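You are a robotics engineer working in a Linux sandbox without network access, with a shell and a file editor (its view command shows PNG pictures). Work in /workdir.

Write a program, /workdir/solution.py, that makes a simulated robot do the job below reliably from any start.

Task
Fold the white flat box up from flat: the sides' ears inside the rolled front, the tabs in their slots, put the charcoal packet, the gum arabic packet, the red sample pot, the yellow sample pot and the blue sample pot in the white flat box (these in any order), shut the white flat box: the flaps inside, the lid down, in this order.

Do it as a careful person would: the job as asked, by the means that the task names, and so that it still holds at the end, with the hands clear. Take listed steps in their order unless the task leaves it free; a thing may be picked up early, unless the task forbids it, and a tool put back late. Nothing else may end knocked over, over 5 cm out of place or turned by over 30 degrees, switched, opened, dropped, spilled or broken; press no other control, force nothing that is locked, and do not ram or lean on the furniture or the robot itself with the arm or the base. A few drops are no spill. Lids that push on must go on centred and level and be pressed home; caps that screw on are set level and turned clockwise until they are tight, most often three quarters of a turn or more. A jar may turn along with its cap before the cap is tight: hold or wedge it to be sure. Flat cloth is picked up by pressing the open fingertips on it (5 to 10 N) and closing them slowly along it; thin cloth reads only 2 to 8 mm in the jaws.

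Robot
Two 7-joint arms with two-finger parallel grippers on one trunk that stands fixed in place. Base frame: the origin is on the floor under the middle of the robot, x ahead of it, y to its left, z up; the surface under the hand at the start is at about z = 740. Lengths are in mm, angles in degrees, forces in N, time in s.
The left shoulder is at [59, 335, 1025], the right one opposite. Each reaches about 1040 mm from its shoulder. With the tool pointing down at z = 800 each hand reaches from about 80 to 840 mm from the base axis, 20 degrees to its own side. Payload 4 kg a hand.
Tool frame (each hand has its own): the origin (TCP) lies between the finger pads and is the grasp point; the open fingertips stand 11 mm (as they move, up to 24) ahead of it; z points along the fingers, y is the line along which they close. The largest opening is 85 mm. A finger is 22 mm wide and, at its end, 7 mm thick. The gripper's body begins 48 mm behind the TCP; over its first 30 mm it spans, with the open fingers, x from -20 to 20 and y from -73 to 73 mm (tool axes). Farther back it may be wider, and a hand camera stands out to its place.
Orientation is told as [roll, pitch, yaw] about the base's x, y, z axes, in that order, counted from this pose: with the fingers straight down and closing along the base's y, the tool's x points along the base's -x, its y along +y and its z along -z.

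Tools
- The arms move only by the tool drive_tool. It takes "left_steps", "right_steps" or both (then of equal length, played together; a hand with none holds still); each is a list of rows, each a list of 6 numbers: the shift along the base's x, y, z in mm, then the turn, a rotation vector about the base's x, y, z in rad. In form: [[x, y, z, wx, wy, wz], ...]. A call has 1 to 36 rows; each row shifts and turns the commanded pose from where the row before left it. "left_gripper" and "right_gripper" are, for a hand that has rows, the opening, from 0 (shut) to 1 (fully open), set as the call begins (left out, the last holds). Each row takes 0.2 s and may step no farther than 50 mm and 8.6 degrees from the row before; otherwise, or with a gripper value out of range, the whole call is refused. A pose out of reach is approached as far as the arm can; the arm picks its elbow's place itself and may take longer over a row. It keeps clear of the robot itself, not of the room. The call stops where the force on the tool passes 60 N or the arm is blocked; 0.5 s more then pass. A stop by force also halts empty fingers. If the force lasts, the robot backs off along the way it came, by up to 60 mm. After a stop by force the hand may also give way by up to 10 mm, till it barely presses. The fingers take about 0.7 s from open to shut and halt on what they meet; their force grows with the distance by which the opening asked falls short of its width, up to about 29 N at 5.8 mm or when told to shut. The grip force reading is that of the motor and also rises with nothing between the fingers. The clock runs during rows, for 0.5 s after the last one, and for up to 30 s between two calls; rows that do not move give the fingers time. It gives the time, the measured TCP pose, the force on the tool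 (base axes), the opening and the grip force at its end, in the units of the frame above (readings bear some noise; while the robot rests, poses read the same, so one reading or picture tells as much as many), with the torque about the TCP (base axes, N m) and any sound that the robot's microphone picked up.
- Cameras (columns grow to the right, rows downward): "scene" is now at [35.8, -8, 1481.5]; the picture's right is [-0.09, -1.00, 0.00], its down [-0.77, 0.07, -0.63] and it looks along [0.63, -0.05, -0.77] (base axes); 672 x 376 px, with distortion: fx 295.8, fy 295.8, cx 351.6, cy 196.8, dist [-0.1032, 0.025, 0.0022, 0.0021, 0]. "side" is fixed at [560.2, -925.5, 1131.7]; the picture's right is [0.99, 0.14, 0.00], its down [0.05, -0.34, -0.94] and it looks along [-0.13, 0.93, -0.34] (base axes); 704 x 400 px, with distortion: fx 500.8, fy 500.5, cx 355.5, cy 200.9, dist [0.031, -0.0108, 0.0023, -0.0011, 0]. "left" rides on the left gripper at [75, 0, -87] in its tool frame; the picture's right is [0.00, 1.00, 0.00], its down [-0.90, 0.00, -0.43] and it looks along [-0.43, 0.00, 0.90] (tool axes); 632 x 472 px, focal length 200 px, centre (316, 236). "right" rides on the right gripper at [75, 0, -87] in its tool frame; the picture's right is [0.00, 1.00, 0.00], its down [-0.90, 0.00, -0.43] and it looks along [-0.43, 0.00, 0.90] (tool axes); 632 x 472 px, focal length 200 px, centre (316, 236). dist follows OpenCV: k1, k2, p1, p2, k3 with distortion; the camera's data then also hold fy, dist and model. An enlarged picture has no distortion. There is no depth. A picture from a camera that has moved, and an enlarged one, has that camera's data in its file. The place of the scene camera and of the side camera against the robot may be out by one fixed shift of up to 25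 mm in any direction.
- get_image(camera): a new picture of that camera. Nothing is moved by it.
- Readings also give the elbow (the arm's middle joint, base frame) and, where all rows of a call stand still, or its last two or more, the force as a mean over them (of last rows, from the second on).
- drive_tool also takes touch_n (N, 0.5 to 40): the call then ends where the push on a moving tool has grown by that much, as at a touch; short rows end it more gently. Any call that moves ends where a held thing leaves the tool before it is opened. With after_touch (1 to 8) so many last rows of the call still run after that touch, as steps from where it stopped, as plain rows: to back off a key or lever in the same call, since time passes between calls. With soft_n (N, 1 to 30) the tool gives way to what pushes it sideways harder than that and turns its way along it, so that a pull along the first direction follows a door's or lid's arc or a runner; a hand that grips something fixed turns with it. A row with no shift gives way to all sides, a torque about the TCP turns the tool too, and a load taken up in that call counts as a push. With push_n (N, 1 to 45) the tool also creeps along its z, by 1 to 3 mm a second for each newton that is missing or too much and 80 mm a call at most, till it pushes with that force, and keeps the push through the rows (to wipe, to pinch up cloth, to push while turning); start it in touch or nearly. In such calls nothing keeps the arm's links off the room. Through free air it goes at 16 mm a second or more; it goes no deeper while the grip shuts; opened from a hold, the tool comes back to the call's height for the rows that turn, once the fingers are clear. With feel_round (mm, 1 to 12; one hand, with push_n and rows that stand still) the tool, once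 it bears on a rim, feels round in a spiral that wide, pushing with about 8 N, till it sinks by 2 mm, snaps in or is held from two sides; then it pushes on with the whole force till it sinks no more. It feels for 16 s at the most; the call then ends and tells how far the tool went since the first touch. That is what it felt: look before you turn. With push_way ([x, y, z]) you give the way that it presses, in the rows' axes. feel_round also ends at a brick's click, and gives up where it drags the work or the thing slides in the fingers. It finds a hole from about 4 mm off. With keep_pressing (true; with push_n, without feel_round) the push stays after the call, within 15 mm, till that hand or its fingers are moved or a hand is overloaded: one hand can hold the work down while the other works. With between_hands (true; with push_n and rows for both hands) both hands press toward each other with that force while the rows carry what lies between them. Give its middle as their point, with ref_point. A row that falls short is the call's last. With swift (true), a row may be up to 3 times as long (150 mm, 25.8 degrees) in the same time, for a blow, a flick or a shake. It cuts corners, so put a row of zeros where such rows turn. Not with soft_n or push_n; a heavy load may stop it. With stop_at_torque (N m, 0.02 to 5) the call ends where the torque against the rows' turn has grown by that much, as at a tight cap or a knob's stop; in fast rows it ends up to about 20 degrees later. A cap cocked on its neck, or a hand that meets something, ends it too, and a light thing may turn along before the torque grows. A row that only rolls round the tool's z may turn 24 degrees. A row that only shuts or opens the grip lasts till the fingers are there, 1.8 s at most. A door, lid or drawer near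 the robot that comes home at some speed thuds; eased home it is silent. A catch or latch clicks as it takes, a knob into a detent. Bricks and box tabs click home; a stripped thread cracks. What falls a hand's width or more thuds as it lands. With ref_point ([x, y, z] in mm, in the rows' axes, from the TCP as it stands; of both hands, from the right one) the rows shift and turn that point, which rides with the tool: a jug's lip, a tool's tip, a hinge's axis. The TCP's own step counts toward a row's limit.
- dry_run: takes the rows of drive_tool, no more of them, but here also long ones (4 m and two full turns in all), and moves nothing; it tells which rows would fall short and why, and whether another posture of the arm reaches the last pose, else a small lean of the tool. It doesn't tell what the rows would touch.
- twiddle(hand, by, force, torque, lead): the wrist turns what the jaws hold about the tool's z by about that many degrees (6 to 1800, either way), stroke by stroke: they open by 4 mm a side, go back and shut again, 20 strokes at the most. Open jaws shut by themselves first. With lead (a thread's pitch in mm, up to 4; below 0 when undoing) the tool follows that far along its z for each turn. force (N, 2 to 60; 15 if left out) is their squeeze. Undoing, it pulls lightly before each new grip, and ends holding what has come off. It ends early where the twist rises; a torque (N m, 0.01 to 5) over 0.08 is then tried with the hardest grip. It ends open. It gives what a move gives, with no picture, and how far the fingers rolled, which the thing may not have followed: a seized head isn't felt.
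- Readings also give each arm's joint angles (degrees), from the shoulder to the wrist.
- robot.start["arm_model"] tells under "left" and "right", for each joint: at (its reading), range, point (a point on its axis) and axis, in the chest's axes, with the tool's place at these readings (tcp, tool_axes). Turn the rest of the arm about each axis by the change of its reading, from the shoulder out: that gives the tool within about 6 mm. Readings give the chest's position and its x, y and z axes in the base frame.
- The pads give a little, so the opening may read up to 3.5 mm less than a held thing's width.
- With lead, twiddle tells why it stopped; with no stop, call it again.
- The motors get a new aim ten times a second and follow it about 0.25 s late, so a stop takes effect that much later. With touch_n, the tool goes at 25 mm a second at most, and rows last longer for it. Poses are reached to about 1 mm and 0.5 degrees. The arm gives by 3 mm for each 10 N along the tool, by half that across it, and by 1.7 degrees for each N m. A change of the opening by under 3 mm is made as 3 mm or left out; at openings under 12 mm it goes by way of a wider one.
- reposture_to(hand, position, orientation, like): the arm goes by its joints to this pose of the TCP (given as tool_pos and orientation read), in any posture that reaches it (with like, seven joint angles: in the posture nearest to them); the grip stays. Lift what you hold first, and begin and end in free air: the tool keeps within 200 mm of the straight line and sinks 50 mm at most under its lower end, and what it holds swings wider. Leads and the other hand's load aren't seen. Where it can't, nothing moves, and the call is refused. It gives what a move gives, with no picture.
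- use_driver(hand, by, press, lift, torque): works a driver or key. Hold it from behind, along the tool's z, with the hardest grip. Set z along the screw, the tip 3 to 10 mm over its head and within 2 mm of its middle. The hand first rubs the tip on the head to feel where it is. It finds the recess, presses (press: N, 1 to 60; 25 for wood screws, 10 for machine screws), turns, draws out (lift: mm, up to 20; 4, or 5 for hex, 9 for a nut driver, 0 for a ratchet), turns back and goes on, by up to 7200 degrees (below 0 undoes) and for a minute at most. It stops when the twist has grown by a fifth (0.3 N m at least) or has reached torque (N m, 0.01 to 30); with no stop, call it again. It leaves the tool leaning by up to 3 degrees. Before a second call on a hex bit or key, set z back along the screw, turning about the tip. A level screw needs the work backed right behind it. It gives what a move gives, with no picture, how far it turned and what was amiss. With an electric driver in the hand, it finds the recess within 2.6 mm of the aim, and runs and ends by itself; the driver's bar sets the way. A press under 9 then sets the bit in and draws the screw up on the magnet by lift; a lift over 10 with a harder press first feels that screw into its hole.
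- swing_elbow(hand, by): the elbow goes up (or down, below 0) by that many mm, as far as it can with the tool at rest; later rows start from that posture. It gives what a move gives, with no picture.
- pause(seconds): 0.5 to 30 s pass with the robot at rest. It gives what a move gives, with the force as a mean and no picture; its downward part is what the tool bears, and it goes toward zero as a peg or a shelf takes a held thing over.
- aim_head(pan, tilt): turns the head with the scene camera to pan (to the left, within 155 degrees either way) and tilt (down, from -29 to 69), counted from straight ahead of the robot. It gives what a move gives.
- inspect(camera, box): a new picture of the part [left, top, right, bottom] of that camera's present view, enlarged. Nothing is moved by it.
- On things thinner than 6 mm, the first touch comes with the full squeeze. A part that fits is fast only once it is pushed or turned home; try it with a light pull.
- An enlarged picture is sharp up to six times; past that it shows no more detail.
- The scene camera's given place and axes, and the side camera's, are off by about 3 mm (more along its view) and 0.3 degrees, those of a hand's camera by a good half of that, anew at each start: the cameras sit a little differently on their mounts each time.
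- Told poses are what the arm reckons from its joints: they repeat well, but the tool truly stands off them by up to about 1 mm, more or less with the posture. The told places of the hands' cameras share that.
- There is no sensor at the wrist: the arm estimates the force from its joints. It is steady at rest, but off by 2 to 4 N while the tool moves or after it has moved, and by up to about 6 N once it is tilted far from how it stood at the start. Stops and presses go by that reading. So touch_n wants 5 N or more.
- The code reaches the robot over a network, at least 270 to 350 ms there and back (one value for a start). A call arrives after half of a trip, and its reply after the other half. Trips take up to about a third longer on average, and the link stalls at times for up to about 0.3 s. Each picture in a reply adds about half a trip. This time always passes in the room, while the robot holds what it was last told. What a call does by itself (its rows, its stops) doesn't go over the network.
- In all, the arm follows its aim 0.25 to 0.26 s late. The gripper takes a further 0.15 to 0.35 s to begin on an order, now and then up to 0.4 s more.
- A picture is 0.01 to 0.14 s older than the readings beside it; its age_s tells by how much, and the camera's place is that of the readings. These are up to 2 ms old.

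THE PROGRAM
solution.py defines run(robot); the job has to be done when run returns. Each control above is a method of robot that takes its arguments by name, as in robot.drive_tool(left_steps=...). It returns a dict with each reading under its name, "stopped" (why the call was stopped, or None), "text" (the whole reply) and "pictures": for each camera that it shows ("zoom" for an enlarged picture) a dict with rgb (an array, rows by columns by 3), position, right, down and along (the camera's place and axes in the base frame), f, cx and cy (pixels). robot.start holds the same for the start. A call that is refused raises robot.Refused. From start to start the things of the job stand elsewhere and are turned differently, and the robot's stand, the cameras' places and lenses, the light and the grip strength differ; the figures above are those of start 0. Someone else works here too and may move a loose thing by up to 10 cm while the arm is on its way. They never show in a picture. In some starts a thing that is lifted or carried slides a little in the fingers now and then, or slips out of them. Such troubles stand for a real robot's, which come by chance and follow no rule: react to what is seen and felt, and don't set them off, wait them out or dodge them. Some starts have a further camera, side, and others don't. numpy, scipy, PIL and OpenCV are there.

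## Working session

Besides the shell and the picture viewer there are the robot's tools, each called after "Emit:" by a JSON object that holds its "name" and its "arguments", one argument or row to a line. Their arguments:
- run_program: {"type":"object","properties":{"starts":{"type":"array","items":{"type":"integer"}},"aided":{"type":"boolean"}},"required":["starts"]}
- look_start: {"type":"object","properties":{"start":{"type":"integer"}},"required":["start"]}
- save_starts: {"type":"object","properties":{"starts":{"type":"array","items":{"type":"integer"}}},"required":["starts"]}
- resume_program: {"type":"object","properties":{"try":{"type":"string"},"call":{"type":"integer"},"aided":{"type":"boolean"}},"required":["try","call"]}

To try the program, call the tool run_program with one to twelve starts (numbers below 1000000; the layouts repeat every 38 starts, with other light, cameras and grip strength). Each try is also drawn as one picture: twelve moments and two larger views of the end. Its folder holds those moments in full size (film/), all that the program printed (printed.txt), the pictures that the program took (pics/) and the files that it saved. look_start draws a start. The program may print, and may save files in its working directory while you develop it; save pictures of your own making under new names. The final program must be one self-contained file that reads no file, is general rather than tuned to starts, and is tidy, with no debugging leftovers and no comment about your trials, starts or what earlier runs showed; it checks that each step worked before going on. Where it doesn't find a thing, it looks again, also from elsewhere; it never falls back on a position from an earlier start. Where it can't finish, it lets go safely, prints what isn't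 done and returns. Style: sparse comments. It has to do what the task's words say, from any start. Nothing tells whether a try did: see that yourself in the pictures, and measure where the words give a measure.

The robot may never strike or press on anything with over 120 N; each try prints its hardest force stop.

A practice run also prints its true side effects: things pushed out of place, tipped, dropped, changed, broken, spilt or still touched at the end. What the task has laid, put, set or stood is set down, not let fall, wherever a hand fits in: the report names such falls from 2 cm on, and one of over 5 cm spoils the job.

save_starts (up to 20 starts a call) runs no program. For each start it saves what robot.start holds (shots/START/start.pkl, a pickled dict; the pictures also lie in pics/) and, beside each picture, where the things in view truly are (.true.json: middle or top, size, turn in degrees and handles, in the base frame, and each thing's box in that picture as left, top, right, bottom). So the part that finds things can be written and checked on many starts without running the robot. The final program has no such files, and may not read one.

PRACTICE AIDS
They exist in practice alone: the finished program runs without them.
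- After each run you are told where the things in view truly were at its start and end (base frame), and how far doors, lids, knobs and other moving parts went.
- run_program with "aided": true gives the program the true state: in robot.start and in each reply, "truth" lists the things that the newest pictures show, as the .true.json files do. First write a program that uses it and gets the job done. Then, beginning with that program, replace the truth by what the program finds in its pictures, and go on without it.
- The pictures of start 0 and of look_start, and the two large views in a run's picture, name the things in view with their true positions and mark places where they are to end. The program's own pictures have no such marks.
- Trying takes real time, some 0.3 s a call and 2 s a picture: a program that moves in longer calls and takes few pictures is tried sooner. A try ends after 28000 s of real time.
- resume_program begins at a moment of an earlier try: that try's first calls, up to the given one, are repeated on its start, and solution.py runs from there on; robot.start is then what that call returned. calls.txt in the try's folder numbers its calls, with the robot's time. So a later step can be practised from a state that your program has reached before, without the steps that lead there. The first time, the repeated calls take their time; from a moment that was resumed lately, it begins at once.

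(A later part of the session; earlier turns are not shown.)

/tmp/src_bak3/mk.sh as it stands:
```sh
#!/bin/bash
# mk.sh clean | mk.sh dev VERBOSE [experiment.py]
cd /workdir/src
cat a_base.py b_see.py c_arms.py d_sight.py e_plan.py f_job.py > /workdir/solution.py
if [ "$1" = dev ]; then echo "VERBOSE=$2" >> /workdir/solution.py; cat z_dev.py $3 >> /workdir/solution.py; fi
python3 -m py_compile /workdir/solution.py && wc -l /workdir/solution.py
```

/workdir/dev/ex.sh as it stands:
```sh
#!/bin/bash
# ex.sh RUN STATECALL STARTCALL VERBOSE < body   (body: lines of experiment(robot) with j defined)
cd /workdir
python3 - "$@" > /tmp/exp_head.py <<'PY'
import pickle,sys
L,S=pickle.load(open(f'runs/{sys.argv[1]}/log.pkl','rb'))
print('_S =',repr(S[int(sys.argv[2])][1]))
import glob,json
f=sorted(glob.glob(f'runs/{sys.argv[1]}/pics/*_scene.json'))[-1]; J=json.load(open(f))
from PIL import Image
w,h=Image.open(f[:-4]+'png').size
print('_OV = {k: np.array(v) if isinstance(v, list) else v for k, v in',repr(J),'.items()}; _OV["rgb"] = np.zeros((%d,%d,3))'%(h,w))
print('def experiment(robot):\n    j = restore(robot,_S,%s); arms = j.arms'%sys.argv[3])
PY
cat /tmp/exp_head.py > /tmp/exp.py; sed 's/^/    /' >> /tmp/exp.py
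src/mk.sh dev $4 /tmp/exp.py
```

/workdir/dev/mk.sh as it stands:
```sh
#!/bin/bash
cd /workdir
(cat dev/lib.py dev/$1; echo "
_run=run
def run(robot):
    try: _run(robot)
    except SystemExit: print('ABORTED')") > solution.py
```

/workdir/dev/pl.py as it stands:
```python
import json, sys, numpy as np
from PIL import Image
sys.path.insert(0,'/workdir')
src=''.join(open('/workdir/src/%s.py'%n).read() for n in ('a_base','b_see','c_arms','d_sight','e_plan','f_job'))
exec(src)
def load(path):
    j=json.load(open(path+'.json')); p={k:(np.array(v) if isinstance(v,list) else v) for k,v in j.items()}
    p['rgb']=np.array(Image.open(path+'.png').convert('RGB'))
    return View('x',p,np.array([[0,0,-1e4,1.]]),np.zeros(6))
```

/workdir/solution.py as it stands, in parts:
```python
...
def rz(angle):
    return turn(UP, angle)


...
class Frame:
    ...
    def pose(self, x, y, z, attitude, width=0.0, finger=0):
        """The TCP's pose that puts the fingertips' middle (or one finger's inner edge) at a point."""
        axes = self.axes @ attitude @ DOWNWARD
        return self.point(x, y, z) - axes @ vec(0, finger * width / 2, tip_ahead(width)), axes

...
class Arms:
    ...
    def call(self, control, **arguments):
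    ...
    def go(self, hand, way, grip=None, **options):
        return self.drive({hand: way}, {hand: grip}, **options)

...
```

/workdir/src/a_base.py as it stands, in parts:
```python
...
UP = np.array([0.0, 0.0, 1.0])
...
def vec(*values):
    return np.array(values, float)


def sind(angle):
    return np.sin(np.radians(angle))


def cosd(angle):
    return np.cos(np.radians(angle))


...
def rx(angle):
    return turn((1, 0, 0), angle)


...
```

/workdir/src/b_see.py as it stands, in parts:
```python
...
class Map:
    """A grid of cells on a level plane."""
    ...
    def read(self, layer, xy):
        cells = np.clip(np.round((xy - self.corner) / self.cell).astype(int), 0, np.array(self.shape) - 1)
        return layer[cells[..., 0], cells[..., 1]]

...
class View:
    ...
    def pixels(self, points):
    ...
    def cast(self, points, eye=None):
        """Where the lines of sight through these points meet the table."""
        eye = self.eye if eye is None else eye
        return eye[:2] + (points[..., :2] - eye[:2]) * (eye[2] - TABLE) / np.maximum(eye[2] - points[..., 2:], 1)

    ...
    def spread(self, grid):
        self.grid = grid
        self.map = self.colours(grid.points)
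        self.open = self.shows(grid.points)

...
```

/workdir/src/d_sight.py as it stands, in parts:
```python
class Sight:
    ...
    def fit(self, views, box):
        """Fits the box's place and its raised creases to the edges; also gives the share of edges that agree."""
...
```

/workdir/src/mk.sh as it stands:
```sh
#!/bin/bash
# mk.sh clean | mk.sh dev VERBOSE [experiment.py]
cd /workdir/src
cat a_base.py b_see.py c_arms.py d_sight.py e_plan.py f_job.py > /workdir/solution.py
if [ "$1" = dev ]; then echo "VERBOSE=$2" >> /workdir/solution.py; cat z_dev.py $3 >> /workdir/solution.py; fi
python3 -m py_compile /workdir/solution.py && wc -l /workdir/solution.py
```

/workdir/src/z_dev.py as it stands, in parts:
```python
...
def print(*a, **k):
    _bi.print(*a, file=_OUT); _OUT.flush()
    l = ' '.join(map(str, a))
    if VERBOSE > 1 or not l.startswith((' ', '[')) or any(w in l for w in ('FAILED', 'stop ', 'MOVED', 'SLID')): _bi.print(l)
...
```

Emit:
{"name": "run_program", "arguments": {
  "starts": [70,71,72,73,74,75]
}}

```text
start 70: the program ran to its end; ended at 657 s after 332 calls; force stops 0; side effects: none; picture: runs/064_start70/film.png
truly, at the start (base frame, mm): white flat box middle [626.0, -20.0, 741.0], turned -161.0 degrees; charcoal packet middle [697.0, -454.0, 757.0], turned -68.0 degrees; white flat box inside top [627.0, -21.0, 743.0], turned -161.0 degrees; gum arabic packet middle [599.0, -492.0, 758.0], turned -68.0 degrees; sample pot middle [678.0, 336.0, 763.0], turned -73.0 degrees; sample pot middle [601.0, 312.0, 763.0], turned -73.0 degrees; sample pot middle [525.0, 289.0, 763.0], turned -73.0 degrees; white flat box inner wall middle [574.0, 131.0, 741.0], turned to -0.0 degrees (shut 90.0, open 0.0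); white flat box wall top middle [584.0, 104.0, 741.0], turned to -0.0 degrees (shut 90.0, open 0.0); white flat box front wall middle [593.0, 77.0, 741.0], turned to -0.0 degrees (shut 90.0, open 0.0); white flat box right front ear middle [485.0, 40.0, 741.0], turned to -0.0 degrees (shut 90.0, open 0.0); white flat box right back ear middle [551.0, -153.0, 741.0], turned to 0.0 degrees (shut 90.0, open 0.0); jar board middle [601.0, 312.0, 744.0], turned -73.0 degrees; white flat box right lid wing middle [594.0, -245.0, 741.0], turned to 0.0 degrees (shut 90.0, open 0.0); white flat box left front ear middle [701.0, 114.0, 741.0], turned to -0.0 degrees (shut 90.0, open 0.0); white flat box right side middle [518.0, -57.0, 741.0], turned to 0.0 degrees (shut 90.0, open 0.0)
truly, at the end (base frame, mm): white flat box middle [545.0, 20.0, 741.0], turned -174.0 degrees; charcoal packet middle [516.0, 44.0, 752.0], turned 6.0 degrees; white flat box inside top [545.0, 19.0, 743.0], turned -174.0 degrees; gum arabic packet middle [592.0, -8.0, 753.0], turned -84.0 degrees; sample pot middle [541.0, -7.0, 758.0], turned -68.0 degrees; sample pot middle [597.0, 50.0, 758.0], turned -65.0 degrees; sample pot middle [491.0, -11.0, 758.0], turned -62.0 degrees; jar board middle [601.0, 312.0, 744.0], turned -73.0 degrees; white flat box wall top middle [537.0, 94.0, 792.0], turned to 94.3 degrees (shut 90.0, open 0.0); white flat box front wall middle [537.0, 97.0, 767.0], turned to 89.5 degrees (shut 90.0, open 0.0); white flat box inner wall middle [538.0, 90.0, 767.0], turned to 84.9 degrees (shut 90.0, open 0.0); white flat box lid flap middle [538.0, 86.0, 765.0], turned to 89.8 degrees (shut 90.0, open 0.0); white flat box left front ear middle [597.0, 99.0, 767.0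], turned to 89.6 degrees (shut 90.0, open 0.0); white flat box right front ear middle [478.0, 88.0, 767.0], turned to 89.6 degrees (shut 90.0, open 0.0); white flat box back wall middle [552.0, -56.0, 767.0], turned to 90.5 degrees (shut 90.0, open 0.0); white flat box lid middle [545.0, 16.0, 789.0], turned to 92.2 degrees (shut 90.0, open 0.0)
truly, parts that move: white flat box inner wall turns from 90 (shut) to 0 (open) degrees: -0 at the start, -0.5 to 108.7 on the way, 84.9 at the end; white flat box wall top turns from 90 (shut) to 0 (open) degrees: -0 at the start, -0 to 120.7 on the way, 94.3 at the end; white flat box front wall turns from 90 (shut) to 0 (open) degrees: -0 at the start, -0 to 90.9 on the way, 89.5 at the end; white flat box right front ear turns from 90 (shut) to 0 (open) degrees: -0 at the start, -37.8 to 160.5 on the way, 89.6 at the end; white flat box right back ear turns from 90 (shut) to 0 (open) degrees: 0 at the start, -37.7 to 158.8 on the way, 86.1 at the end; white flat box right lid wing turns from 90 (shut) to 0 (open) degrees: 0 at the start, 0 to 100 on the way, 87.9 at the end; white flat box left front ear turns from 90 (shut) to 0 (open) degrees: -0 at the start, -50.7 to 159.8 on the way, 89.6 at the end; white flat box right side turns from 90 (shut) to 0 (open) degrees: 0 at the start, 0 to 150.2 on the way, 89.7 at the end
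The box is folded, packed and shut.

start 71: the program ran to its end; ended at 666 s after 336 calls; force stops 0; side effects: none; picture: runs/064_start71/film.png
truly, at the start (base frame, mm): white flat box middle [613.0, -9.0, 741.0], turned 172.0 degrees; charcoal packet middle [625.0, -499.0, 757.0], turned -126.0 degrees; white flat box inside top [613.0, -11.0, 743.0], turned 172.0 degrees; gum arabic packet middle [540.0, -437.0, 758.0], turned -126.0 degrees; sample pot middle [713.0, 313.0, 763.0], turned -87.0 degrees; sample pot middle [633.0, 309.0, 763.0], turned -87.0 degrees; sample pot middle [553.0, 305.0, 763.0], turned -87.0 degrees; white flat box right lid wing middle [482.0, -196.0, 741.0], turned to 0.0 degrees (shut 90.0, open 0.0); white flat box lid middle [586.0, -207.0, 741.0], turned to 0.0 degrees (shut 90.0, open 0.0); white flat box right back ear middle [486.0, -94.0, 741.0], turned to 0.0 degrees (shut 90.0, open 0.0); white flat box back wall middle [599.0, -111.0, 741.0], turned to -0.0 degrees (shut 90.0, open 0.0); white flat box right front ear middle [514.0, 108.0, 741.0], turned to -0.0 degrees (shut 90.0, open 0.0); white flat box lid flap middle [573.0, -298.0, 741.0], turned to 0.0 degrees (shut 90.0, open 0.0); jar board middle [633.0, 309.0, 744.0], turned -87.0 degrees; white flat box inner wall middle [635.0, 149.0, 741.0], turned to -0.0 degrees (shut 90.0, open 0.0); white flat box right side middle [500.0, 6.0, 741.0], turned to 0.0 degrees (shut 90.0, open 0.0)
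truly, at the end (base frame, mm): white flat box middle [547.0, 15.0, 741.0], turned -173.0 degrees; charcoal packet middle [518.0, 38.0, 752.0], turned -173.0 degrees; white flat box inside top [548.0, 14.0, 743.0], turned -173.0 degrees; gum arabic packet middle [593.0, -13.0, 753.0], turned 97.0 degrees; sample pot middle [545.0, -11.0, 758.0], turned -78.0 degrees; sample pot middle [601.0, 47.0, 758.0], turned -77.0 degrees; sample pot middle [498.0, -17.0, 758.0], turned -77.0 degrees; white flat box wall top middle [539.0, 88.0, 792.0], turned to 94.1 degrees (shut 90.0, open 0.0); white flat box front wall middle [539.0, 92.0, 767.0], turned to 89.5 degrees (shut 90.0, open 0.0); jar board middle [633.0, 309.0, 744.0], turned -87.0 degrees; white flat box inner wall middle [540.0, 85.0, 767.0], turned to 85.1 degrees (shut 90.0, open 0.0); white flat box lid flap middle [540.0, 81.0, 765.0], turned to 89.4 degrees (shut 90.0, open 0.0); white flat box right front ear middle [480.0, 81.0, 767.0], turned to 89.6 degrees (shut 90.0, open 0.0); white flat box left front ear middle [598.0, 95.0, 767.0], turned to 89.6 degrees (shut 90.0, open 0.0); white flat box back wall middle [556.0, -61.0, 767.0], turned to 90.5 degrees (shut 90.0, open 0.0); white flat box lid middle [548.0, 11.0, 789.0], turned to 92.2 degrees (shut 90.0, open 0.0)
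truly, parts that move: white flat box right lid wing turns from 90 (shut) to 0 (open) degrees: 0 at the start, 0 to 101.5 on the way, 87.9 at the end; white flat box lid turns from 90 (shut) to 0 (open) degrees: 0 at the start, -2.7 to 92.2 on the way, 92.2 at the end; white flat box right back ear turns from 90 (shut) to 0 (open) degrees: 0 at the start, -39.6 to 160.1 on the way, 87.1 at the end; white flat box back wall turns from 90 (shut) to 0 (open) degrees: -0 at the start, -2.4 to 90.5 on the way, 90.5 at the end; white flat box right front ear turns from 90 (shut) to 0 (open) degrees: -0 at the start, -39.7 to 160.7 on the way, 89.6 at the end; white flat box lid flap turns from 90 (shut) to 0 (open) degrees: 0 at the start, 0 to 169.1 on the way, 89.4 at the end; white flat box inner wall turns from 90 (shut) to 0 (open) degrees: -0 at the start, -1.3 to 109.3 on the way, 85.1 at the end; white flat box right side turns from 90 (shut) to 0 (open) degrees: 0 at the start, 0 to 150.8 on the way, 89.7 at the end
The box is folded, packed and shut.

start 72: the program ran to its end; ended at 622 s after 319 calls; force stops 0; side effects: none; picture: runs/064_start72/film.png
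truly, at the start (base frame, mm): white flat box middle [634.0, 31.0, 741.0], turned 155.0 degrees; charcoal packet middle [621.0, -356.0, 757.0], turned -99.0 degrees; white flat box inside top [633.0, 29.0, 743.0], turned 155.0 degrees; gum arabic packet middle [517.0, -339.0, 758.0], turned -99.0 degrees; sample pot middle [728.0, 364.0, 763.0], turned -87.0 degrees; sample pot middle [648.0, 360.0, 763.0], turned -87.0 degrees; sample pot middle [568.0, 355.0, 763.0], turned -87.0 degrees; white flat box right lid wing middle [455.0, -110.0, 741.0], turned to 0.0 degrees (shut 90.0, open 0.0); white flat box right back ear middle [487.0, -14.0, 741.0], turned to 0.0 degrees (shut 90.0, open 0.0); white flat box lid middle [551.0, -151.0, 741.0], turned to 0.0 degrees (shut 90.0, open 0.0); white flat box right front ear middle [572.0, 171.0, 741.0], turned to -0.0 degrees (shut 90.0, open 0.0); white flat box lid flap middle [512.0, -235.0, 741.0], turned to 0.0 degrees (shut 90.0, open 0.0); white flat box back wall middle [591.0, -62.0, 741.0], turned to -0.0 degrees (shut 90.0, open 0.0); white flat box right side middle [529.0, 78.0, 741.0], turned to 0.0 degrees (shut 90.0, open 0.0); jar board middle [648.0, 360.0, 744.0], turned -87.0 degrees; white flat box left lid wing middle [644.0, -197.0, 741.0], turned to 0.0 degrees (shut 90.0, open 0.0)
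truly, at the end (base frame, mm): white flat box middle [567.0, 67.0, 741.0], turned -177.0 degrees; charcoal packet middle [540.0, 92.0, 752.0], turned 3.0 degrees; white flat box inside top [568.0, 66.0, 743.0], turned -177.0 degrees; gum arabic packet middle [611.0, 38.0, 753.0], turned -87.0 degrees; sample pot middle [564.0, 42.0, 758.0], turned -87.0 degrees; sample pot middle [622.0, 95.0, 758.0], turned -87.0 degrees; sample pot middle [515.0, 40.0, 758.0], turned -87.0 degrees; white flat box wall top middle [564.0, 141.0, 792.0], turned to 94.0 degrees (shut 90.0, open 0.0); jar board middle [648.0, 360.0, 744.0], turned -87.0 degrees; white flat box front wall middle [564.0, 144.0, 767.0], turned to 89.5 degrees (shut 90.0, open 0.0); white flat box inner wall middle [564.0, 137.0, 767.0], turned to 85.2 degrees (shut 90.0, open 0.0); white flat box lid flap middle [564.0, 133.0, 765.0], turned to 91.1 degrees (shut 90.0, open 0.0); white flat box left front ear middle [624.0, 143.0, 767.0], turned to 89.6 degrees (shut 90.0, open 0.0); white flat box right front ear middle [504.0, 138.0, 767.0], turned to 89.6 degrees (shut 90.0, open 0.0); white flat box back wall middle [571.0, -9.0, 767.0], turned to 90.5 degrees (shut 90.0, open 0.0); white flat box right back ear middle [510.0, -9.0, 767.0], turned to 90.0 degrees (shut 90.0, open 0.0)
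truly, parts that move: white flat box right lid wing turns from 90 (shut) to 0 (open) degrees: 0 at the start, 0 to 99.9 on the way, 87.9 at the end; white flat box right back ear turns from 90 (shut) to 0 (open) degrees: 0 at the start, -48.1 to 159 on the way, 90 at the end; white flat box lid turns from 90 (shut) to 0 (open) degrees: 0 at the start, -0.6 to 92.2 on the way, 92.2 at the end; white flat box right front ear turns from 90 (shut) to 0 (open) degrees: -0 at the start, -48.2 to 159.1 on the way, 89.6 at the end; white flat box lid flap turns from 90 (shut) to 0 (open) degrees: 0 at the start, 0 to 172 on the way, 91.1 at the end; white flat box back wall turns from 90 (shut) to 0 (open) degrees: -0 at the start, -2.1 to 90.5 on the way, 90.5 at the end; white flat box right side turns from 90 (shut) to 0 (open) degrees: 0 at the start, 0 to 153.3 on the way, 89.7 at the end; white flat box left lid wing turns from 90 (shut) to 0 (open) degrees: 0 at the start, 0 to 172 on the way, 91.6 at the end
The box is folded, packed and shut.

start 73: the program ran to its end; ended at 665 s after 318 calls; force stops 0; side effects: none; picture: runs/064_start73/film.png
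truly, at the start (base frame, mm): white flat box middle [619.0, -34.0, 741.0], turned -147.0 degrees; charcoal packet middle [688.0, -440.0, 757.0], turned -57.0 degrees; white flat box inside top [620.0, -35.0, 743.0], turned -147.0 degrees; gum arabic packet middle [600.0, -497.0, 758.0], turned -57.0 degrees; sample pot middle [673.0, 391.0, 763.0], turned -47.0 degrees; sample pot middle [614.0, 336.0, 763.0], turned -47.0 degrees; sample pot middle [555.0, 282.0, 763.0], turned -47.0 degrees; white flat box right back ear middle [578.0, -182.0, 741.0], turned to 0.0 degrees (shut 90.0, open 0.0); white flat box right side middle [523.0, -96.0, 741.0], turned to 0.0 degrees (shut 90.0, open 0.0); white flat box right lid wing middle [642.0, -260.0, 741.0], turned to 0.0 degrees (shut 90.0, open 0.0); white flat box back wall middle [674.0, -120.0, 741.0], turned to -0.0 degrees (shut 90.0, open 0.0); white flat box right front ear middle [467.0, -10.0, 741.0], turned to -0.0 degrees (shut 90.0, open 0.0); white flat box inner wall middle [532.0, 100.0, 741.0], turned to -0.0 degrees (shut 90.0, open 0.0); white flat box wall top middle [547.0, 76.0, 741.0], turned to -0.0 degrees (shut 90.0, open 0.0); jar board middle [614.0, 336.0, 744.0], turned -47.0 degrees; white flat box lid middle [727.0, -201.0, 741.0], turned to 0.0 degrees (shut 90.0, open 0.0)
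truly, at the end (base frame, mm): white flat box middle [542.0, -2.0, 741.0], turned -175.0 degrees; charcoal packet middle [513.0, 21.0, 752.0], turned 5.0 degrees; white flat box inside top [542.0, -4.0, 743.0], turned -175.0 degrees; gum arabic packet middle [587.0, -31.0, 753.0], turned -85.0 degrees; sample pot middle [538.0, -30.0, 758.0], turned -47.0 degrees; sample pot middle [596.0, 27.0, 758.0], turned -42.0 degrees; sample pot middle [489.0, -33.0, 758.0], turned -36.0 degrees; white flat box wall top middle [536.0, 71.0, 792.0], turned to 94.5 degrees (shut 90.0, open 0.0); white flat box front wall middle [535.0, 74.0, 767.0], turned to 89.5 degrees (shut 90.0, open 0.0); white flat box inner wall middle [536.0, 67.0, 767.0], turned to 84.7 degrees (shut 90.0, open 0.0); white flat box lid flap middle [536.0, 63.0, 765.0], turned to 91.1 degrees (shut 90.0, open 0.0); white flat box right front ear middle [476.0, 66.0, 767.0], turned to 89.6 degrees (shut 90.0, open 0.0); jar board middle [614.0, 336.0, 744.0], turned -47.0 degrees; white flat box left front ear middle [595.0, 76.0, 767.0], turned to 89.6 degrees (shut 90.0, open 0.0); white flat box back wall middle [549.0, -78.0, 767.0], turned to 90.5 degrees (shut 90.0, open 0.0); white flat box right back ear middle [488.0, -81.0, 767.0], turned to 90.0 degrees (shut 90.0, open 0.0)
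truly, parts that move: white flat box right back ear turns from 90 (shut) to 0 (open) degrees: 0 at the start, -47.2 to 160.4 on the way, 90 at the end; white flat box right side turns from 90 (shut) to 0 (open) degrees: 0 at the start, 0 to 152.6 on the way, 89.7 at the end; white flat box right lid wing turns from 90 (shut) to 0 (open) degrees: 0 at the start, 0 to 100 on the way, 87.9 at the end; white flat box back wall turns from 90 (shut) to 0 (open) degrees: -0 at the start, -0.6 to 90.5 on the way, 90.5 at the end; white flat box right front ear turns from 90 (shut) to 0 (open) degrees: -0 at the start, -47.2 to 158.7 on the way, 89.6 at the end; white flat box inner wall turns from 90 (shut) to 0 (open) degrees: -0 at the start, -1.3 to 108.2 on the way, 84.7 at the end; white flat box wall top turns from 90 (shut) to 0 (open) degrees: -0 at the start, -0 to 123.6 on the way, 94.5 at the end; white flat box lid turns from 90 (shut) to 0 (open) degrees: 0 at the start, -2.7 to 92.2 on the way, 92.2 at the end
The box is folded, packed and shut.

start 74: the program ran to its end; ended at 594 s after 309 calls; force stops 0; side effects: none; picture: runs/064_start74/film.png
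truly, at the start (base frame, mm): white flat box middle [551.0, 45.0, 741.0], turned 176.0 degrees; charcoal packet middle [614.0, -364.0, 757.0], turned -25.0 degrees; white flat box inside top [551.0, 43.0, 743.0], turned 176.0 degrees; gum arabic packet middle [569.0, -459.0, 758.0], turned -25.0 degrees; sample pot middle [644.0, 337.0, 763.0], turned -93.0 degrees; sample pot middle [565.0, 340.0, 763.0], turned -93.0 degrees; sample pot middle [485.0, 344.0, 763.0], turned -93.0 degrees; white flat box lid middle [537.0, -154.0, 741.0], turned to 0.0 degrees (shut 90.0, open 0.0); white flat box right lid wing middle [433.0, -149.0, 741.0], turned to 0.0 degrees (shut 90.0, open 0.0); white flat box lid flap middle [530.0, -246.0, 741.0], turned to 0.0 degrees (shut 90.0, open 0.0); white flat box back wall middle [544.0, -57.0, 741.0], turned to -0.0 degrees (shut 90.0, open 0.0); white flat box left lid wing middle [640.0, -165.0, 741.0], turned to 0.0 degrees (shut 90.0, open 0.0); white flat box right back ear middle [430.0, -48.0, 741.0], turned to 0.0 degrees (shut 90.0, open 0.0); white flat box left back ear middle [658.0, -65.0, 741.0], turned to 0.0 degrees (shut 90.0, open 0.0); white flat box right front ear middle [445.0, 156.0, 741.0], turned to -0.0 degrees (shut 90.0, open 0.0); white flat box right side middle [437.0, 53.0, 741.0], turned to 0.0 degrees (shut 90.0, open 0.0)
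truly, at the end (base frame, mm): white flat box middle [551.0, 49.0, 741.0], turned 175.0 degrees; charcoal packet middle [529.0, 75.0, 752.0], turned -5.0 degrees; white flat box inside top [551.0, 47.0, 743.0], turned 175.0 degrees; gum arabic packet middle [593.0, 12.0, 753.0], turned -96.0 degrees; sample pot middle [544.0, 23.0, 758.0], turned -99.0 degrees; sample pot middle [609.0, 67.0, 758.0], turned -99.0 degrees; sample pot middle [495.0, 26.0, 758.0], turned -99.0 degrees; jar board middle [565.0, 340.0, 744.0], turned -93.0 degrees; white flat box wall top middle [558.0, 122.0, 792.0], turned to 94.0 degrees (shut 90.0, open 0.0); white flat box front wall middle [558.0, 125.0, 767.0], turned to 89.5 degrees (shut 90.0, open 0.0); white flat box inner wall middle [558.0, 118.0, 767.0], turned to 85.2 degrees (shut 90.0, open 0.0); white flat box lid flap middle [557.0, 114.0, 765.0], turned to 90.4 degrees (shut 90.0, open 0.0); white flat box left front ear middle [618.0, 116.0, 767.0], turned to 89.6 degrees (shut 90.0, open 0.0); white flat box right front ear middle [499.0, 127.0, 767.0], turned to 89.6 degrees (shut 90.0, open 0.0); white flat box back wall middle [544.0, -27.0, 767.0], turned to 90.5 degrees (shut 90.0, open 0.0); white flat box lid middle [551.0, 44.0, 789.0], turned to 92.2 degrees (shut 90.0, open 0.0)
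truly, parts that move: white flat box lid turns from 90 (shut) to 0 (open) degrees: 0 at the start, -2.6 to 92.2 on the way, 92.2 at the end; white flat box right lid wing turns from 90 (shut) to 0 (open) degrees: 0 at the start, 0 to 101.1 on the way, 87.9 at the end; white flat box lid flap turns from 90 (shut) to 0 (open) degrees: 0 at the start, 0 to 171.5 on the way, 90.4 at the end; white flat box back wall turns from 90 (shut) to 0 (open) degrees: -0 at the start, -2.1 to 90.5 on the way, 90.5 at the end; white flat box left lid wing turns from 90 (shut) to 0 (open) degrees: 0 at the start, 0 to 172 on the way, 91.4 at the end; white flat box right back ear turns from 90 (shut) to 0 (open) degrees: 0 at the start, -40.6 to 158.2 on the way, 85.3 at the end; white flat box left back ear turns from 90 (shut) to 0 (open) degrees: 0 at the start, -52.3 to 158.6 on the way, 89 at the end; white flat box right front ear turns from 90 (shut) to 0 (open) degrees: -0 at the start, -40.7 to 159.1 on the way, 89.6 at the end
The box is folded, packed and shut.

start 75: the program ran to its end; ended at 637 s after 322 calls; force stops 0; side effects: none; picture: runs/064_start75/film.png
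truly, at the start (base frame, mm): white flat box middle [499.0, 102.0, 741.0], turned 175.0 degrees; charcoal packet middle [570.0, -307.0, 757.0], turned -88.0 degrees; white flat box inside top [499.0, 100.0, 743.0], turned 175.0 degrees; gum arabic packet middle [465.0, -311.0, 758.0], turned -88.0 degrees; sample pot middle [594.0, 404.0, 763.0], turned -94.0 degrees; sample pot middle [514.0, 409.0, 763.0], turned -94.0 degrees; sample pot middle [434.0, 414.0, 763.0], turned -94.0 degrees; jar board middle [514.0, 409.0, 744.0], turned -94.0 degrees; white flat box left lid wing middle [586.0, -108.0, 741.0], turned to 0.0 degrees (shut 90.0, open 0.0); white flat box lid middle [483.0, -96.0, 741.0], turned to 0.0 degrees (shut 90.0, open 0.0); white flat box back wall middle [491.0, 0.0, 741.0], turned to -0.0 degrees (shut 90.0, open 0.0); white flat box left back ear middle [605.0, -9.0, 741.0], turned to 0.0 degrees (shut 90.0, open 0.0); white flat box lid flap middle [475.0, -189.0, 741.0], turned to 0.0 degrees (shut 90.0, open 0.0); white flat box inner wall middle [512.0, 261.0, 741.0], turned to -0.0 degrees (shut 90.0, open 0.0); white flat box right lid wing middle [379.0, -91.0, 741.0], turned to 0.0 degrees (shut 90.0, open 0.0); white flat box wall top middle [510.0, 233.0, 741.0], turned to -0.0 degrees (shut 90.0, open 0.0)
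truly, at the end (base frame, mm): white flat box middle [495.0, 107.0, 741.0], turned 174.0 degrees; charcoal packet middle [473.0, 137.0, 752.0], turned -6.0 degrees; white flat box inside top [495.0, 105.0, 743.0], turned 174.0 degrees; gum arabic packet middle [536.0, 70.0, 753.0], turned -96.0 degrees; sample pot middle [486.0, 81.0, 758.0], turned -107.0 degrees; sample pot middle [552.0, 126.0, 758.0], turned -109.0 degrees; sample pot middle [437.0, 88.0, 758.0], turned -112.0 degrees; jar board middle [514.0, 409.0, 744.0], turned -94.0 degrees; white flat box wall top middle [503.0, 180.0, 792.0], turned to 93.9 degrees (shut 90.0, open 0.0); white flat box front wall middle [503.0, 183.0, 767.0], turned to 89.5 degrees (shut 90.0, open 0.0); white flat box inner wall middle [503.0, 176.0, 767.0], turned to 85.3 degrees (shut 90.0, open 0.0); white flat box lid flap middle [502.0, 172.0, 765.0], turned to 90.2 degrees (shut 90.0, open 0.0); white flat box left front ear middle [563.0, 173.0, 767.0], turned to 89.6 degrees (shut 90.0, open 0.0); white flat box right front ear middle [444.0, 186.0, 767.0], turned to 89.6 degrees (shut 90.0, open 0.0); white flat box back wall middle [487.0, 31.0, 767.0], turned to 90.5 degrees (shut 90.0, open 0.0); white flat box lid middle [495.0, 102.0, 789.0], turned to 92.2 degrees (shut 90.0, open 0.0)
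truly, parts that move: white flat box left lid wing turns from 90 (shut) to 0 (open) degrees: 0 at the start, 0 to 172 on the way, 91.6 at the end; white flat box lid turns from 90 (shut) to 0 (open) degrees: 0 at the start, -2.6 to 92.2 on the way, 92.2 at the end; white flat box back wall turns from 90 (shut) to 0 (open) degrees: -0 at the start, -2.4 to 90.5 on the way, 90.5 at the end; white flat box left back ear turns from 90 (shut) to 0 (open) degrees: 0 at the start, -54.2 to 159.7 on the way, 89.8 at the end; white flat box lid flap turns from 90 (shut) to 0 (open) degrees: 0 at the start, 0 to 170.7 on the way, 90.2 at the end; white flat box inner wall turns from 90 (shut) to 0 (open) degrees: -0 at the start, -0.4 to 108.7 on the way, 85.3 at the end; white flat box right lid wing turns from 90 (shut) to 0 (open) degrees: 0 at the start, 0 to 101.2 on the way, 87.9 at the end; white flat box wall top turns from 90 (shut) to 0 (open) degrees: -0 at the start, -0.1 to 118.4 on the way, 93.9 at the end
The box is folded, packed and shut.
```

```bash
cd /workdir; rm -rf dev/src_v1; cp -r src dev/src_v1; cp solution.py dev/solution_v1.py; tail -3 runs/063_start59/calls.txt; dev/ex.sh 061_start59 156 300 1 <<'EOF'
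for (x,y) in ((60,80),(0,60),(0,-20),(-40,40)):
    arms.go('left', j.box.pose(x-75, y, 100, rz(180)), 63, wait=1)
    r = arms.call('get_image', camera='left')
for t in r['truth']:
    if 'pot' in t['name'] or 'packet' in t['name']: _bi.print(t)
EOF
```

```text
225 435.9 s reposture_to
226 436.2 s inspect
227 436.7 s get_image
1487 /workdir/solution.py
```

Emit:
{"name": "resume_program", "arguments": {
  "try": "runs/063_start59",
  "call": 227,
  "aided": true
}}

```text
start 59: the program ran to its end; ended at 446 s after 8 calls; force stops 0; side effects: set gum was dropped, not set down; set red was dropped, not set down; set yellow was dropped, not set down; set blue was dropped, not set down; gum arabic packet was let fall 5 cm into its place; sample pot was let fall 6 cm into its place; picture: runs/065_start59/film.png
truly, at the start (base frame, mm): white flat box middle [522.0, 98.0, 741.0], turned -179.0 degrees; charcoal packet middle [519.0, -320.0, 757.0], turned -46.0 degrees; white flat box inside top [522.0, 96.0, 743.0], turned -179.0 degrees; gum arabic packet middle [443.0, -392.0, 758.0], turned -46.0 degrees; sample pot middle [621.0, 390.0, 763.0], turned -93.0 degrees; sample pot middle [541.0, 393.0, 763.0], turned -93.0 degrees; sample pot middle [461.0, 397.0, 763.0], turned -93.0 degrees; white flat box lid flap middle [526.0, -193.0, 741.0], turned to 0.0 degrees (shut 90.0, open 0.0); white flat box lid middle [524.0, -101.0, 741.0], turned to 0.0 degrees (shut 90.0, open 0.0); jar board middle [541.0, 393.0, 744.0], turned -93.0 degrees; white flat box right lid wing middle [421.0, -106.0, 741.0], turned to 0.0 degrees (shut 90.0, open 0.0); white flat box left lid wing middle [628.0, -103.0, 741.0], turned to 0.0 degrees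 (shut 90.0, open 0.0); white flat box back wall middle [523.0, -4.0, 741.0], turned to -0.0 degrees (shut 90.0, open 0.0); white flat box inner wall middle [519.0, 258.0, 741.0], turned to -0.0 degrees (shut 90.0, open 0.0); white flat box wall top middle [520.0, 229.0, 741.0], turned to -0.0 degrees (shut 90.0, open 0.0); goods board middle [479.0, -358.0, 744.0], turned -46.0 degrees
truly, at the end (base frame, mm): white flat box middle [517.0, 100.0, 741.0], turned 180.0 degrees; charcoal packet middle [502.0, 22.0, 780.0], turned 6.0 degrees; white flat box inside top [517.0, 98.0, 743.0], turned 180.0 degrees; gum arabic packet middle [563.0, 87.0, 753.0], turned 88.0 degrees; sample pot middle [519.0, 152.0, 763.0], turned 180.0 degrees; sample pot middle [574.0, 194.0, 760.0], turned 180.0 degrees; sample pot middle [463.0, 152.0, 763.0], turned -180.0 degrees; white flat box right side middle [428.0, 100.0, 767.0], turned to 89.3 degrees (shut 90.0, open 0.0); white flat box wall top middle [517.0, 174.0, 793.0], turned to 81.3 degrees (shut 90.0, open 0.0); white flat box inner wall middle [517.0, 170.0, 768.0], turned to 97.8 degrees (shut 90.0, open 0.0); white flat box front wall middle [517.0, 177.0, 767.0], turned to 89.5 degrees (shut 90.0, open 0.0); white flat box right back ear middle [456.0, 25.0, 767.0], turned to 85.4 degrees (shut 90.0, open 0.0); white flat box left front ear middle [577.0, 173.0, 768.0], turned to 89.6 degrees (shut 90.0, open 0.0); white flat box lid flap middle [516.0, -192.0, 742.0], turned to 0.0 degrees (shut 90.0, open 0.0); white flat box lid middle [516.0, -99.0, 742.0], turned to -0.2 degrees (shut 90.0, open 0.0); white flat box back wall middle [517.0, -2.0, 742.0], turned to 0.2 degrees (shut 90.0, open 0.0)
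truly, parts that move: white flat box lid flap turns from 90 (shut) to 0 (open) degrees: 0 at the start, 0 to 0 on the way, 0 at the end; white flat box lid turns from 90 (shut) to 0 (open) degrees: 0 at the start, -0.4 to 0 on the way, -0.2 at the end; white flat box right lid wing turns from 90 (shut) to 0 (open) degrees: 0 at the start, 0 to 0 on the way, 0 at the end; white flat box left lid wing turns from 90 (shut) to 0 (open) degrees: 0 at the start, 0 to 0.1 on the way, 0.1 at the end; white flat box back wall turns from 90 (shut) to 0 (open) degrees: -0 at the start, -0 to 0.3 on the way, 0.2 at the end; white flat box inner wall turns from 90 (shut) to 0 (open) degrees: -0 at the start, -0 to 98 on the way, 97.8 at the end; white flat box wall top turns from 90 (shut) to 0 (open) degrees: -0 at the start, -0 to 81.3 on the way, 81.3 at the end; white flat box right back ear turns from 90 (shut) to 0 (open) degrees: 85.7 at the start, 85.4 to 85.7 on the way, 85.4 at the end
{'name': 'charcoal packet', 'centre': [502.0, 22.0, 780.0], 'size': [100.0, 34.0, 18.0], 'yaw': 6.0, 'tilt': 37, 'foot_top_z': [743.0, 817.0]}
{'name': 'gum arabic packet', 'centre': [563.0, 87.0, 753.0], 'size': [62.0, 40.0, 20.0], 'yaw': 88.0, 'tilt': 180, 'foot_top_z': [743.0, 763.0]}
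{'name': 'sample pot', 'centre': [519.0, 152.0, 763.0], 'size': [41.0, 41.0, 31.0], 'yaw': 180.0, 'tilt': 90, 'foot_top_z': [738.0, 788.0]}
{'name': 'sample pot', 'centre': [574.0, 194.0, 760.0], 'size': [41.0, 41.0, 31.0], 'yaw': 180.0, 'tilt': 90, 'foot_top_z': [735.0, 785.0]}
{'name': 'sample pot', 'centre': [463.0, 152.0, 763.0], 'size': [41.0, 41.0, 31.0], 'yaw': -180.0, 'tilt': 90, 'foot_top_z': [738.0, 788.0]}
```

```bash
cd /workdir; python3 - <<'EOF'
from PIL import Image
import glob
fs=sorted(glob.glob('runs/065_start59/pics/*_left.png'))[-4:]; print(fs)
ims=[Image.open(f).crop((156,30,476,270)).resize((640,480),Image.LANCZOS) for f in fs]
o=Image.new('RGB',(1280,960))
for k,i in enumerate(ims): o.paste(i,((k%2)*640,(k//2)*480))
o.save('t.png')
EOF
```

```text
['runs/065_start59/pics/269_left.png', 'runs/065_start59/pics/271_left.png', 'runs/065_start59/pics/273_left.png', 'runs/065_start59/pics/275_left.png']
```

View /workdir/t.png

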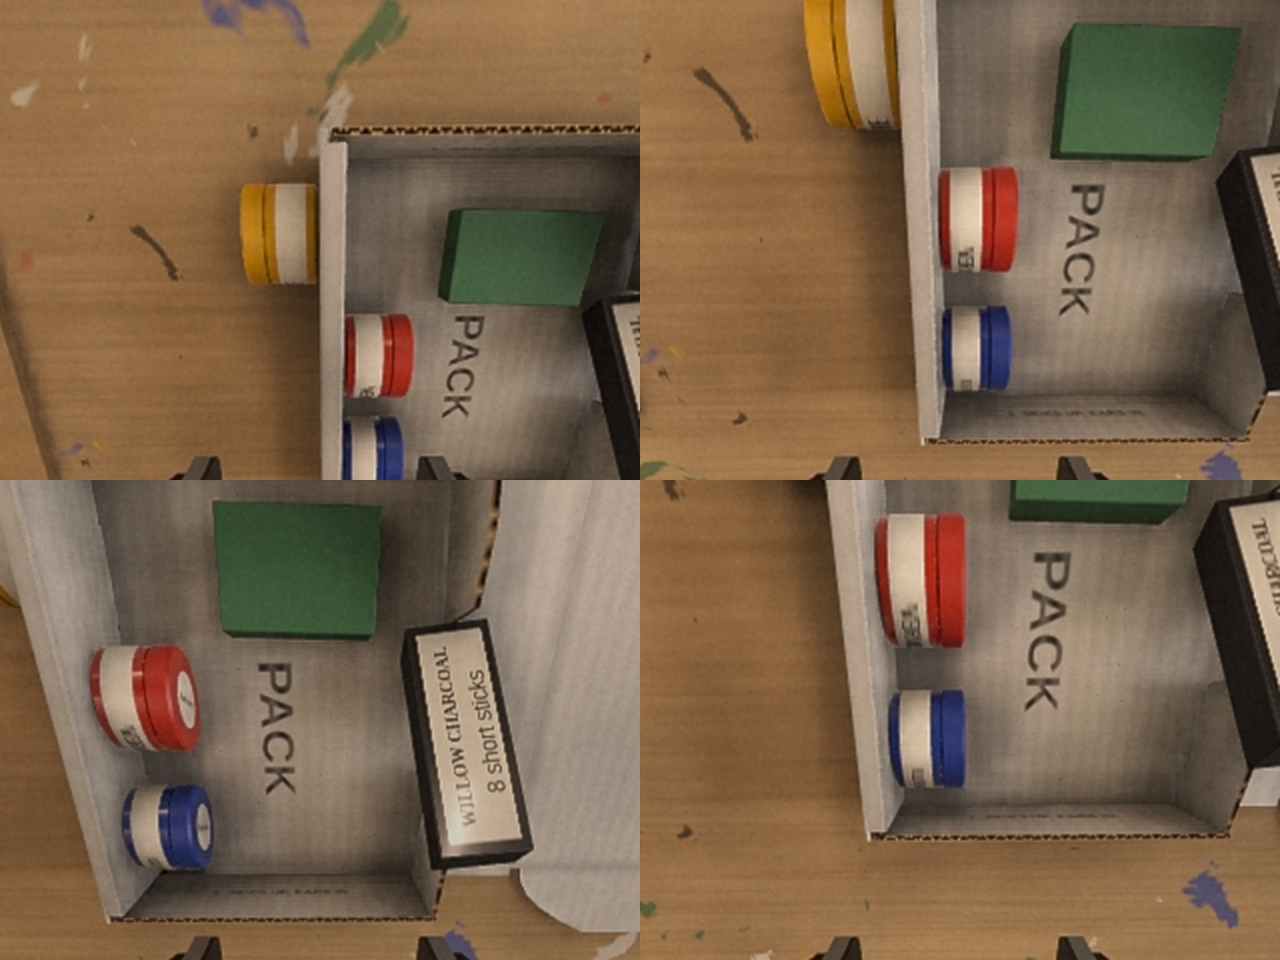

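```bash
cd /workdir; cat > /tmp/t3.py <<'EOF'
exec(open('dev/pl.py').read())
import time
PAINT={'red':(1.05,.22,.2),'yellow':(1.19,.84,.11),'blue':(.22,.33,.85),'green':(.28,.57,.36)}
vs=[load(f'runs/065_start59/pics/{n}_left') for n in (269,271,273,275)]
grid=Map(vec(517,130,740),130,1.0)
rows=[]
for v in vs:
    v.spread(grid)
    white=np.percentile(v.map[v.open],98,axis=0); print(white)
    rel=v.map/white
    unit=rel/(np.linalg.norm(rel,axis=-1,keepdims=True)+1e-3)
    out=np.zeros(grid.shape+(3,),np.uint8)
    for k,c in PAINT.items():
        m=unit@np.array(c)/np.linalg.norm(c)>cosd(12)
        out[m]=np.clip(np.array(c)*220,0,255)
    out[(rel.max(-1)<0.2)&v.open]=255
    rows.append(np.vstack([v.map.astype(np.uint8),out]))
Image.fromarray(np.hstack(rows)).save('t.png')
EOF
python3 /tmp/t3.py
```

```text
[176.03946 153.75058 133.24922]
[191.01562 166.95444 146.29633]
[187.34232 166.11317 142.42314]
[195.64125 172.79198 150.375  ]
```

View /workdir/t.png

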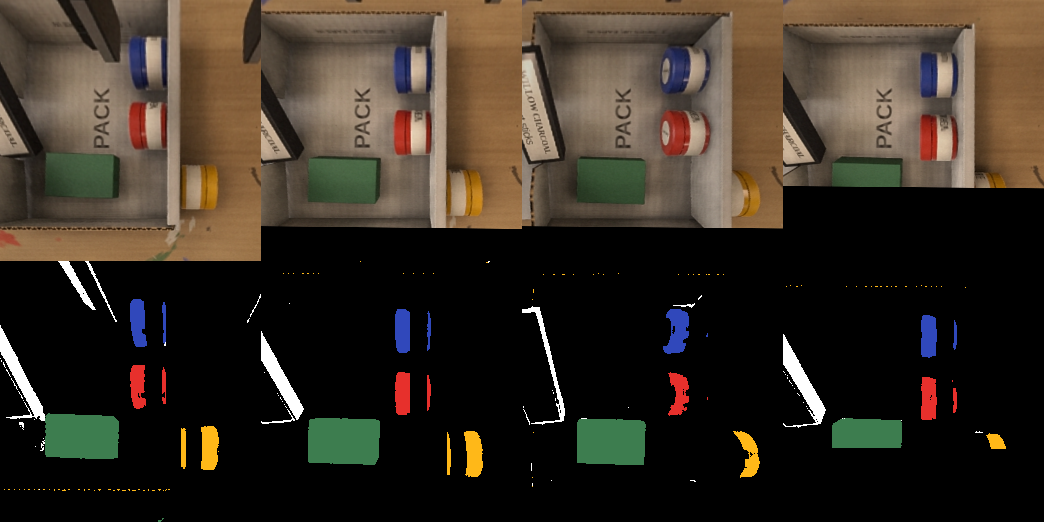

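```bash
cd /workdir; cat > /tmp/fit.py <<'EOF'
PALETTE = {'card': (1, 1, 1), 'wood': (1, 0.79, 0.5), 'red': (1, 0.25, 0.22), 'yellow': (1, 0.72, 0.14),
           'blue': (0.28, 0.4, 1), 'green': (0.5, 1, 0.64)}


def painted(view, colour):
    """The map as +1 where it has this colour, -1 where it has another and 0 where it is hidden."""
    rgb = view.map / (np.percentile(view.map[view.open], 98, axis=0) + 1)
    palette = np.array(list(PALETTE.values()))
    nearest = (rgb @ (palette.T / np.linalg.norm(palette, axis=1))).argmax(-1)
    mask = (nearest == list(PALETTE).index(colour)) & (rgb.max(-1) > 0.2)
    return cv2.GaussianBlur((2.0 * mask - 1) * view.open, (0, 0), 1)


def pot_skin():
    """Points on a sample pot, about its middle, with their normals scaled by area, and which of them are label."""
    skin = [((20 * cosd(a), 20 * sind(a), z), (18 * cosd(a), 18 * sind(a), 0), -11 < z < 1)
            for z in np.linspace(-14, 14, 11) for a in np.arange(0, 360, 18) + 7 * z]
    skin += [((x, y, z), (0, 0, 20 * np.sign(z)), z > 0 and np.hypot(x, y) < 12)
             for x in np.arange(-18, 19, 4.5) for y in np.arange(-18, 19, 4.5) for z in (-15.5, 15.5) if np.hypot(x, y) < 20]
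    return map(np.array, zip(*skin))


def fit_pot(views, colour):
    points, normals, label = pot_skin()
    paints = [painted(view, colour) for view in views]
    random = np.random.default_rng(0)

    def scores(middles, turns):
        axes = turns.as_matrix().transpose(0, 2, 1)
        skins, outward, total = middles[:, None] + points @ axes, normals @ axes, 0
        for view, paint in zip(views, paints):
            rays = view.eye - middles
            seen = np.maximum(outward @ (rays / np.linalg.norm(rays, axis=1, keepdims=True))[..., None], 0)[..., 0]
            found = view.grid.read(paint, view.cast(skins))
            total += (seen * np.where(label, -np.maximum(found, 0), found + 0.3 * abs(found))).sum(1)
        return total / len(views)

    seeds = np.vstack([view.grid.points[paint > 0.5] * 0.88 + view.eye * 0.12 for view, paint in zip(views, paints)])
    middles, turns = random.choice(seeds, 3000), Rotation.random(3000, random)
    for spread in np.geomspace(8, 0.5, 16):
        merit = scores(middles, turns)
        best = np.repeat(np.argsort(-merit)[:60], 10)
        noise = random.normal(0, spread, (2, len(best), 3))
        middles, turns = middles[best] + noise[0], Rotation.from_rotvec(noise[1] / 16) * turns[best]
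    return middles[:10].mean(0), turns[:10].apply(UP).mean(0), merit.max()
EOF
cat > /tmp/t3.py <<'EOF'
exec(open('dev/pl.py').read()); exec(open('/tmp/fit.py').read())
import time
vs=[load(f'runs/065_start59/pics/{n}_left') for n in (269,271,273,275)]
grid=Map(vec(517,130,740),160,1.0)
for v in vs: v.spread(grid)
for c in ('red','yellow','blue'):
    t=time.time(); m,u,s=fit_pot(vs,c); print(c,m.round(1),u.round(2),round(s),round(time.time()-t,1))
EOF
python3 /tmp/t3.py
```

```text
red [518.7 152.6 756. ] [ 0.02 -1.   -0.  ] 477 0.7
yellow [575.8 199.  752.5] [-0.08  0.98  0.19] 273 0.6
blue [461.8 152.5 755.8] [-0.   -1.    0.01] 507 0.7
```

```bash
cd /workdir; sed -i 's|(rays / np.linalg.norm(rays, axis=1, keepdims=True))\[..., None\], 0)\[..., 0\]|(rays * 200**2 / np.linalg.norm(rays, axis=1, keepdims=True) ** 3)[..., None], 0)[..., 0]|' /tmp/fit.py; python3 /tmp/t3.py; cat >> /tmp/t3.py <<'EOF'
P,N,L=pot_skin(); ims=[]
for c,m in (('red',(519,152,763)),):
    R=rx(90)
    for v in vs:
        im=cv2.resize(v.rgb.astype(np.uint8),None,fx=4,fy=4,interpolation=cv2.INTER_CUBIC)
        X=np.array(m)+P@R.T; vis=((N@R.T)*(v.eye-X)).sum(1)>0
        for (u,w),l in zip(v.pixels(X[vis])*4,L[vis]): cv2.circle(im,(int(u),int(w)),2,(0,0,255) if l else (0,255,0),-1)
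        u,w=(v.pixels(np.array(m,float))*4).astype(int); ims.append(im[w-160:w+160,u-160:u+160])
Image.fromarray(np.hstack(ims)).save('t.png')
EOF
python3 /tmp/t3.py >/dev/null
```

```text
red [518.5 151.5 758. ] [ 0.04 -1.    0.04] 461 0.8
yellow [574.8 198.5 752.8] [-0.07  0.98  0.16] 264 0.7
blue [462.6 152.4 757.6] [-0.03 -1.   -0.01] 473 0.7
```

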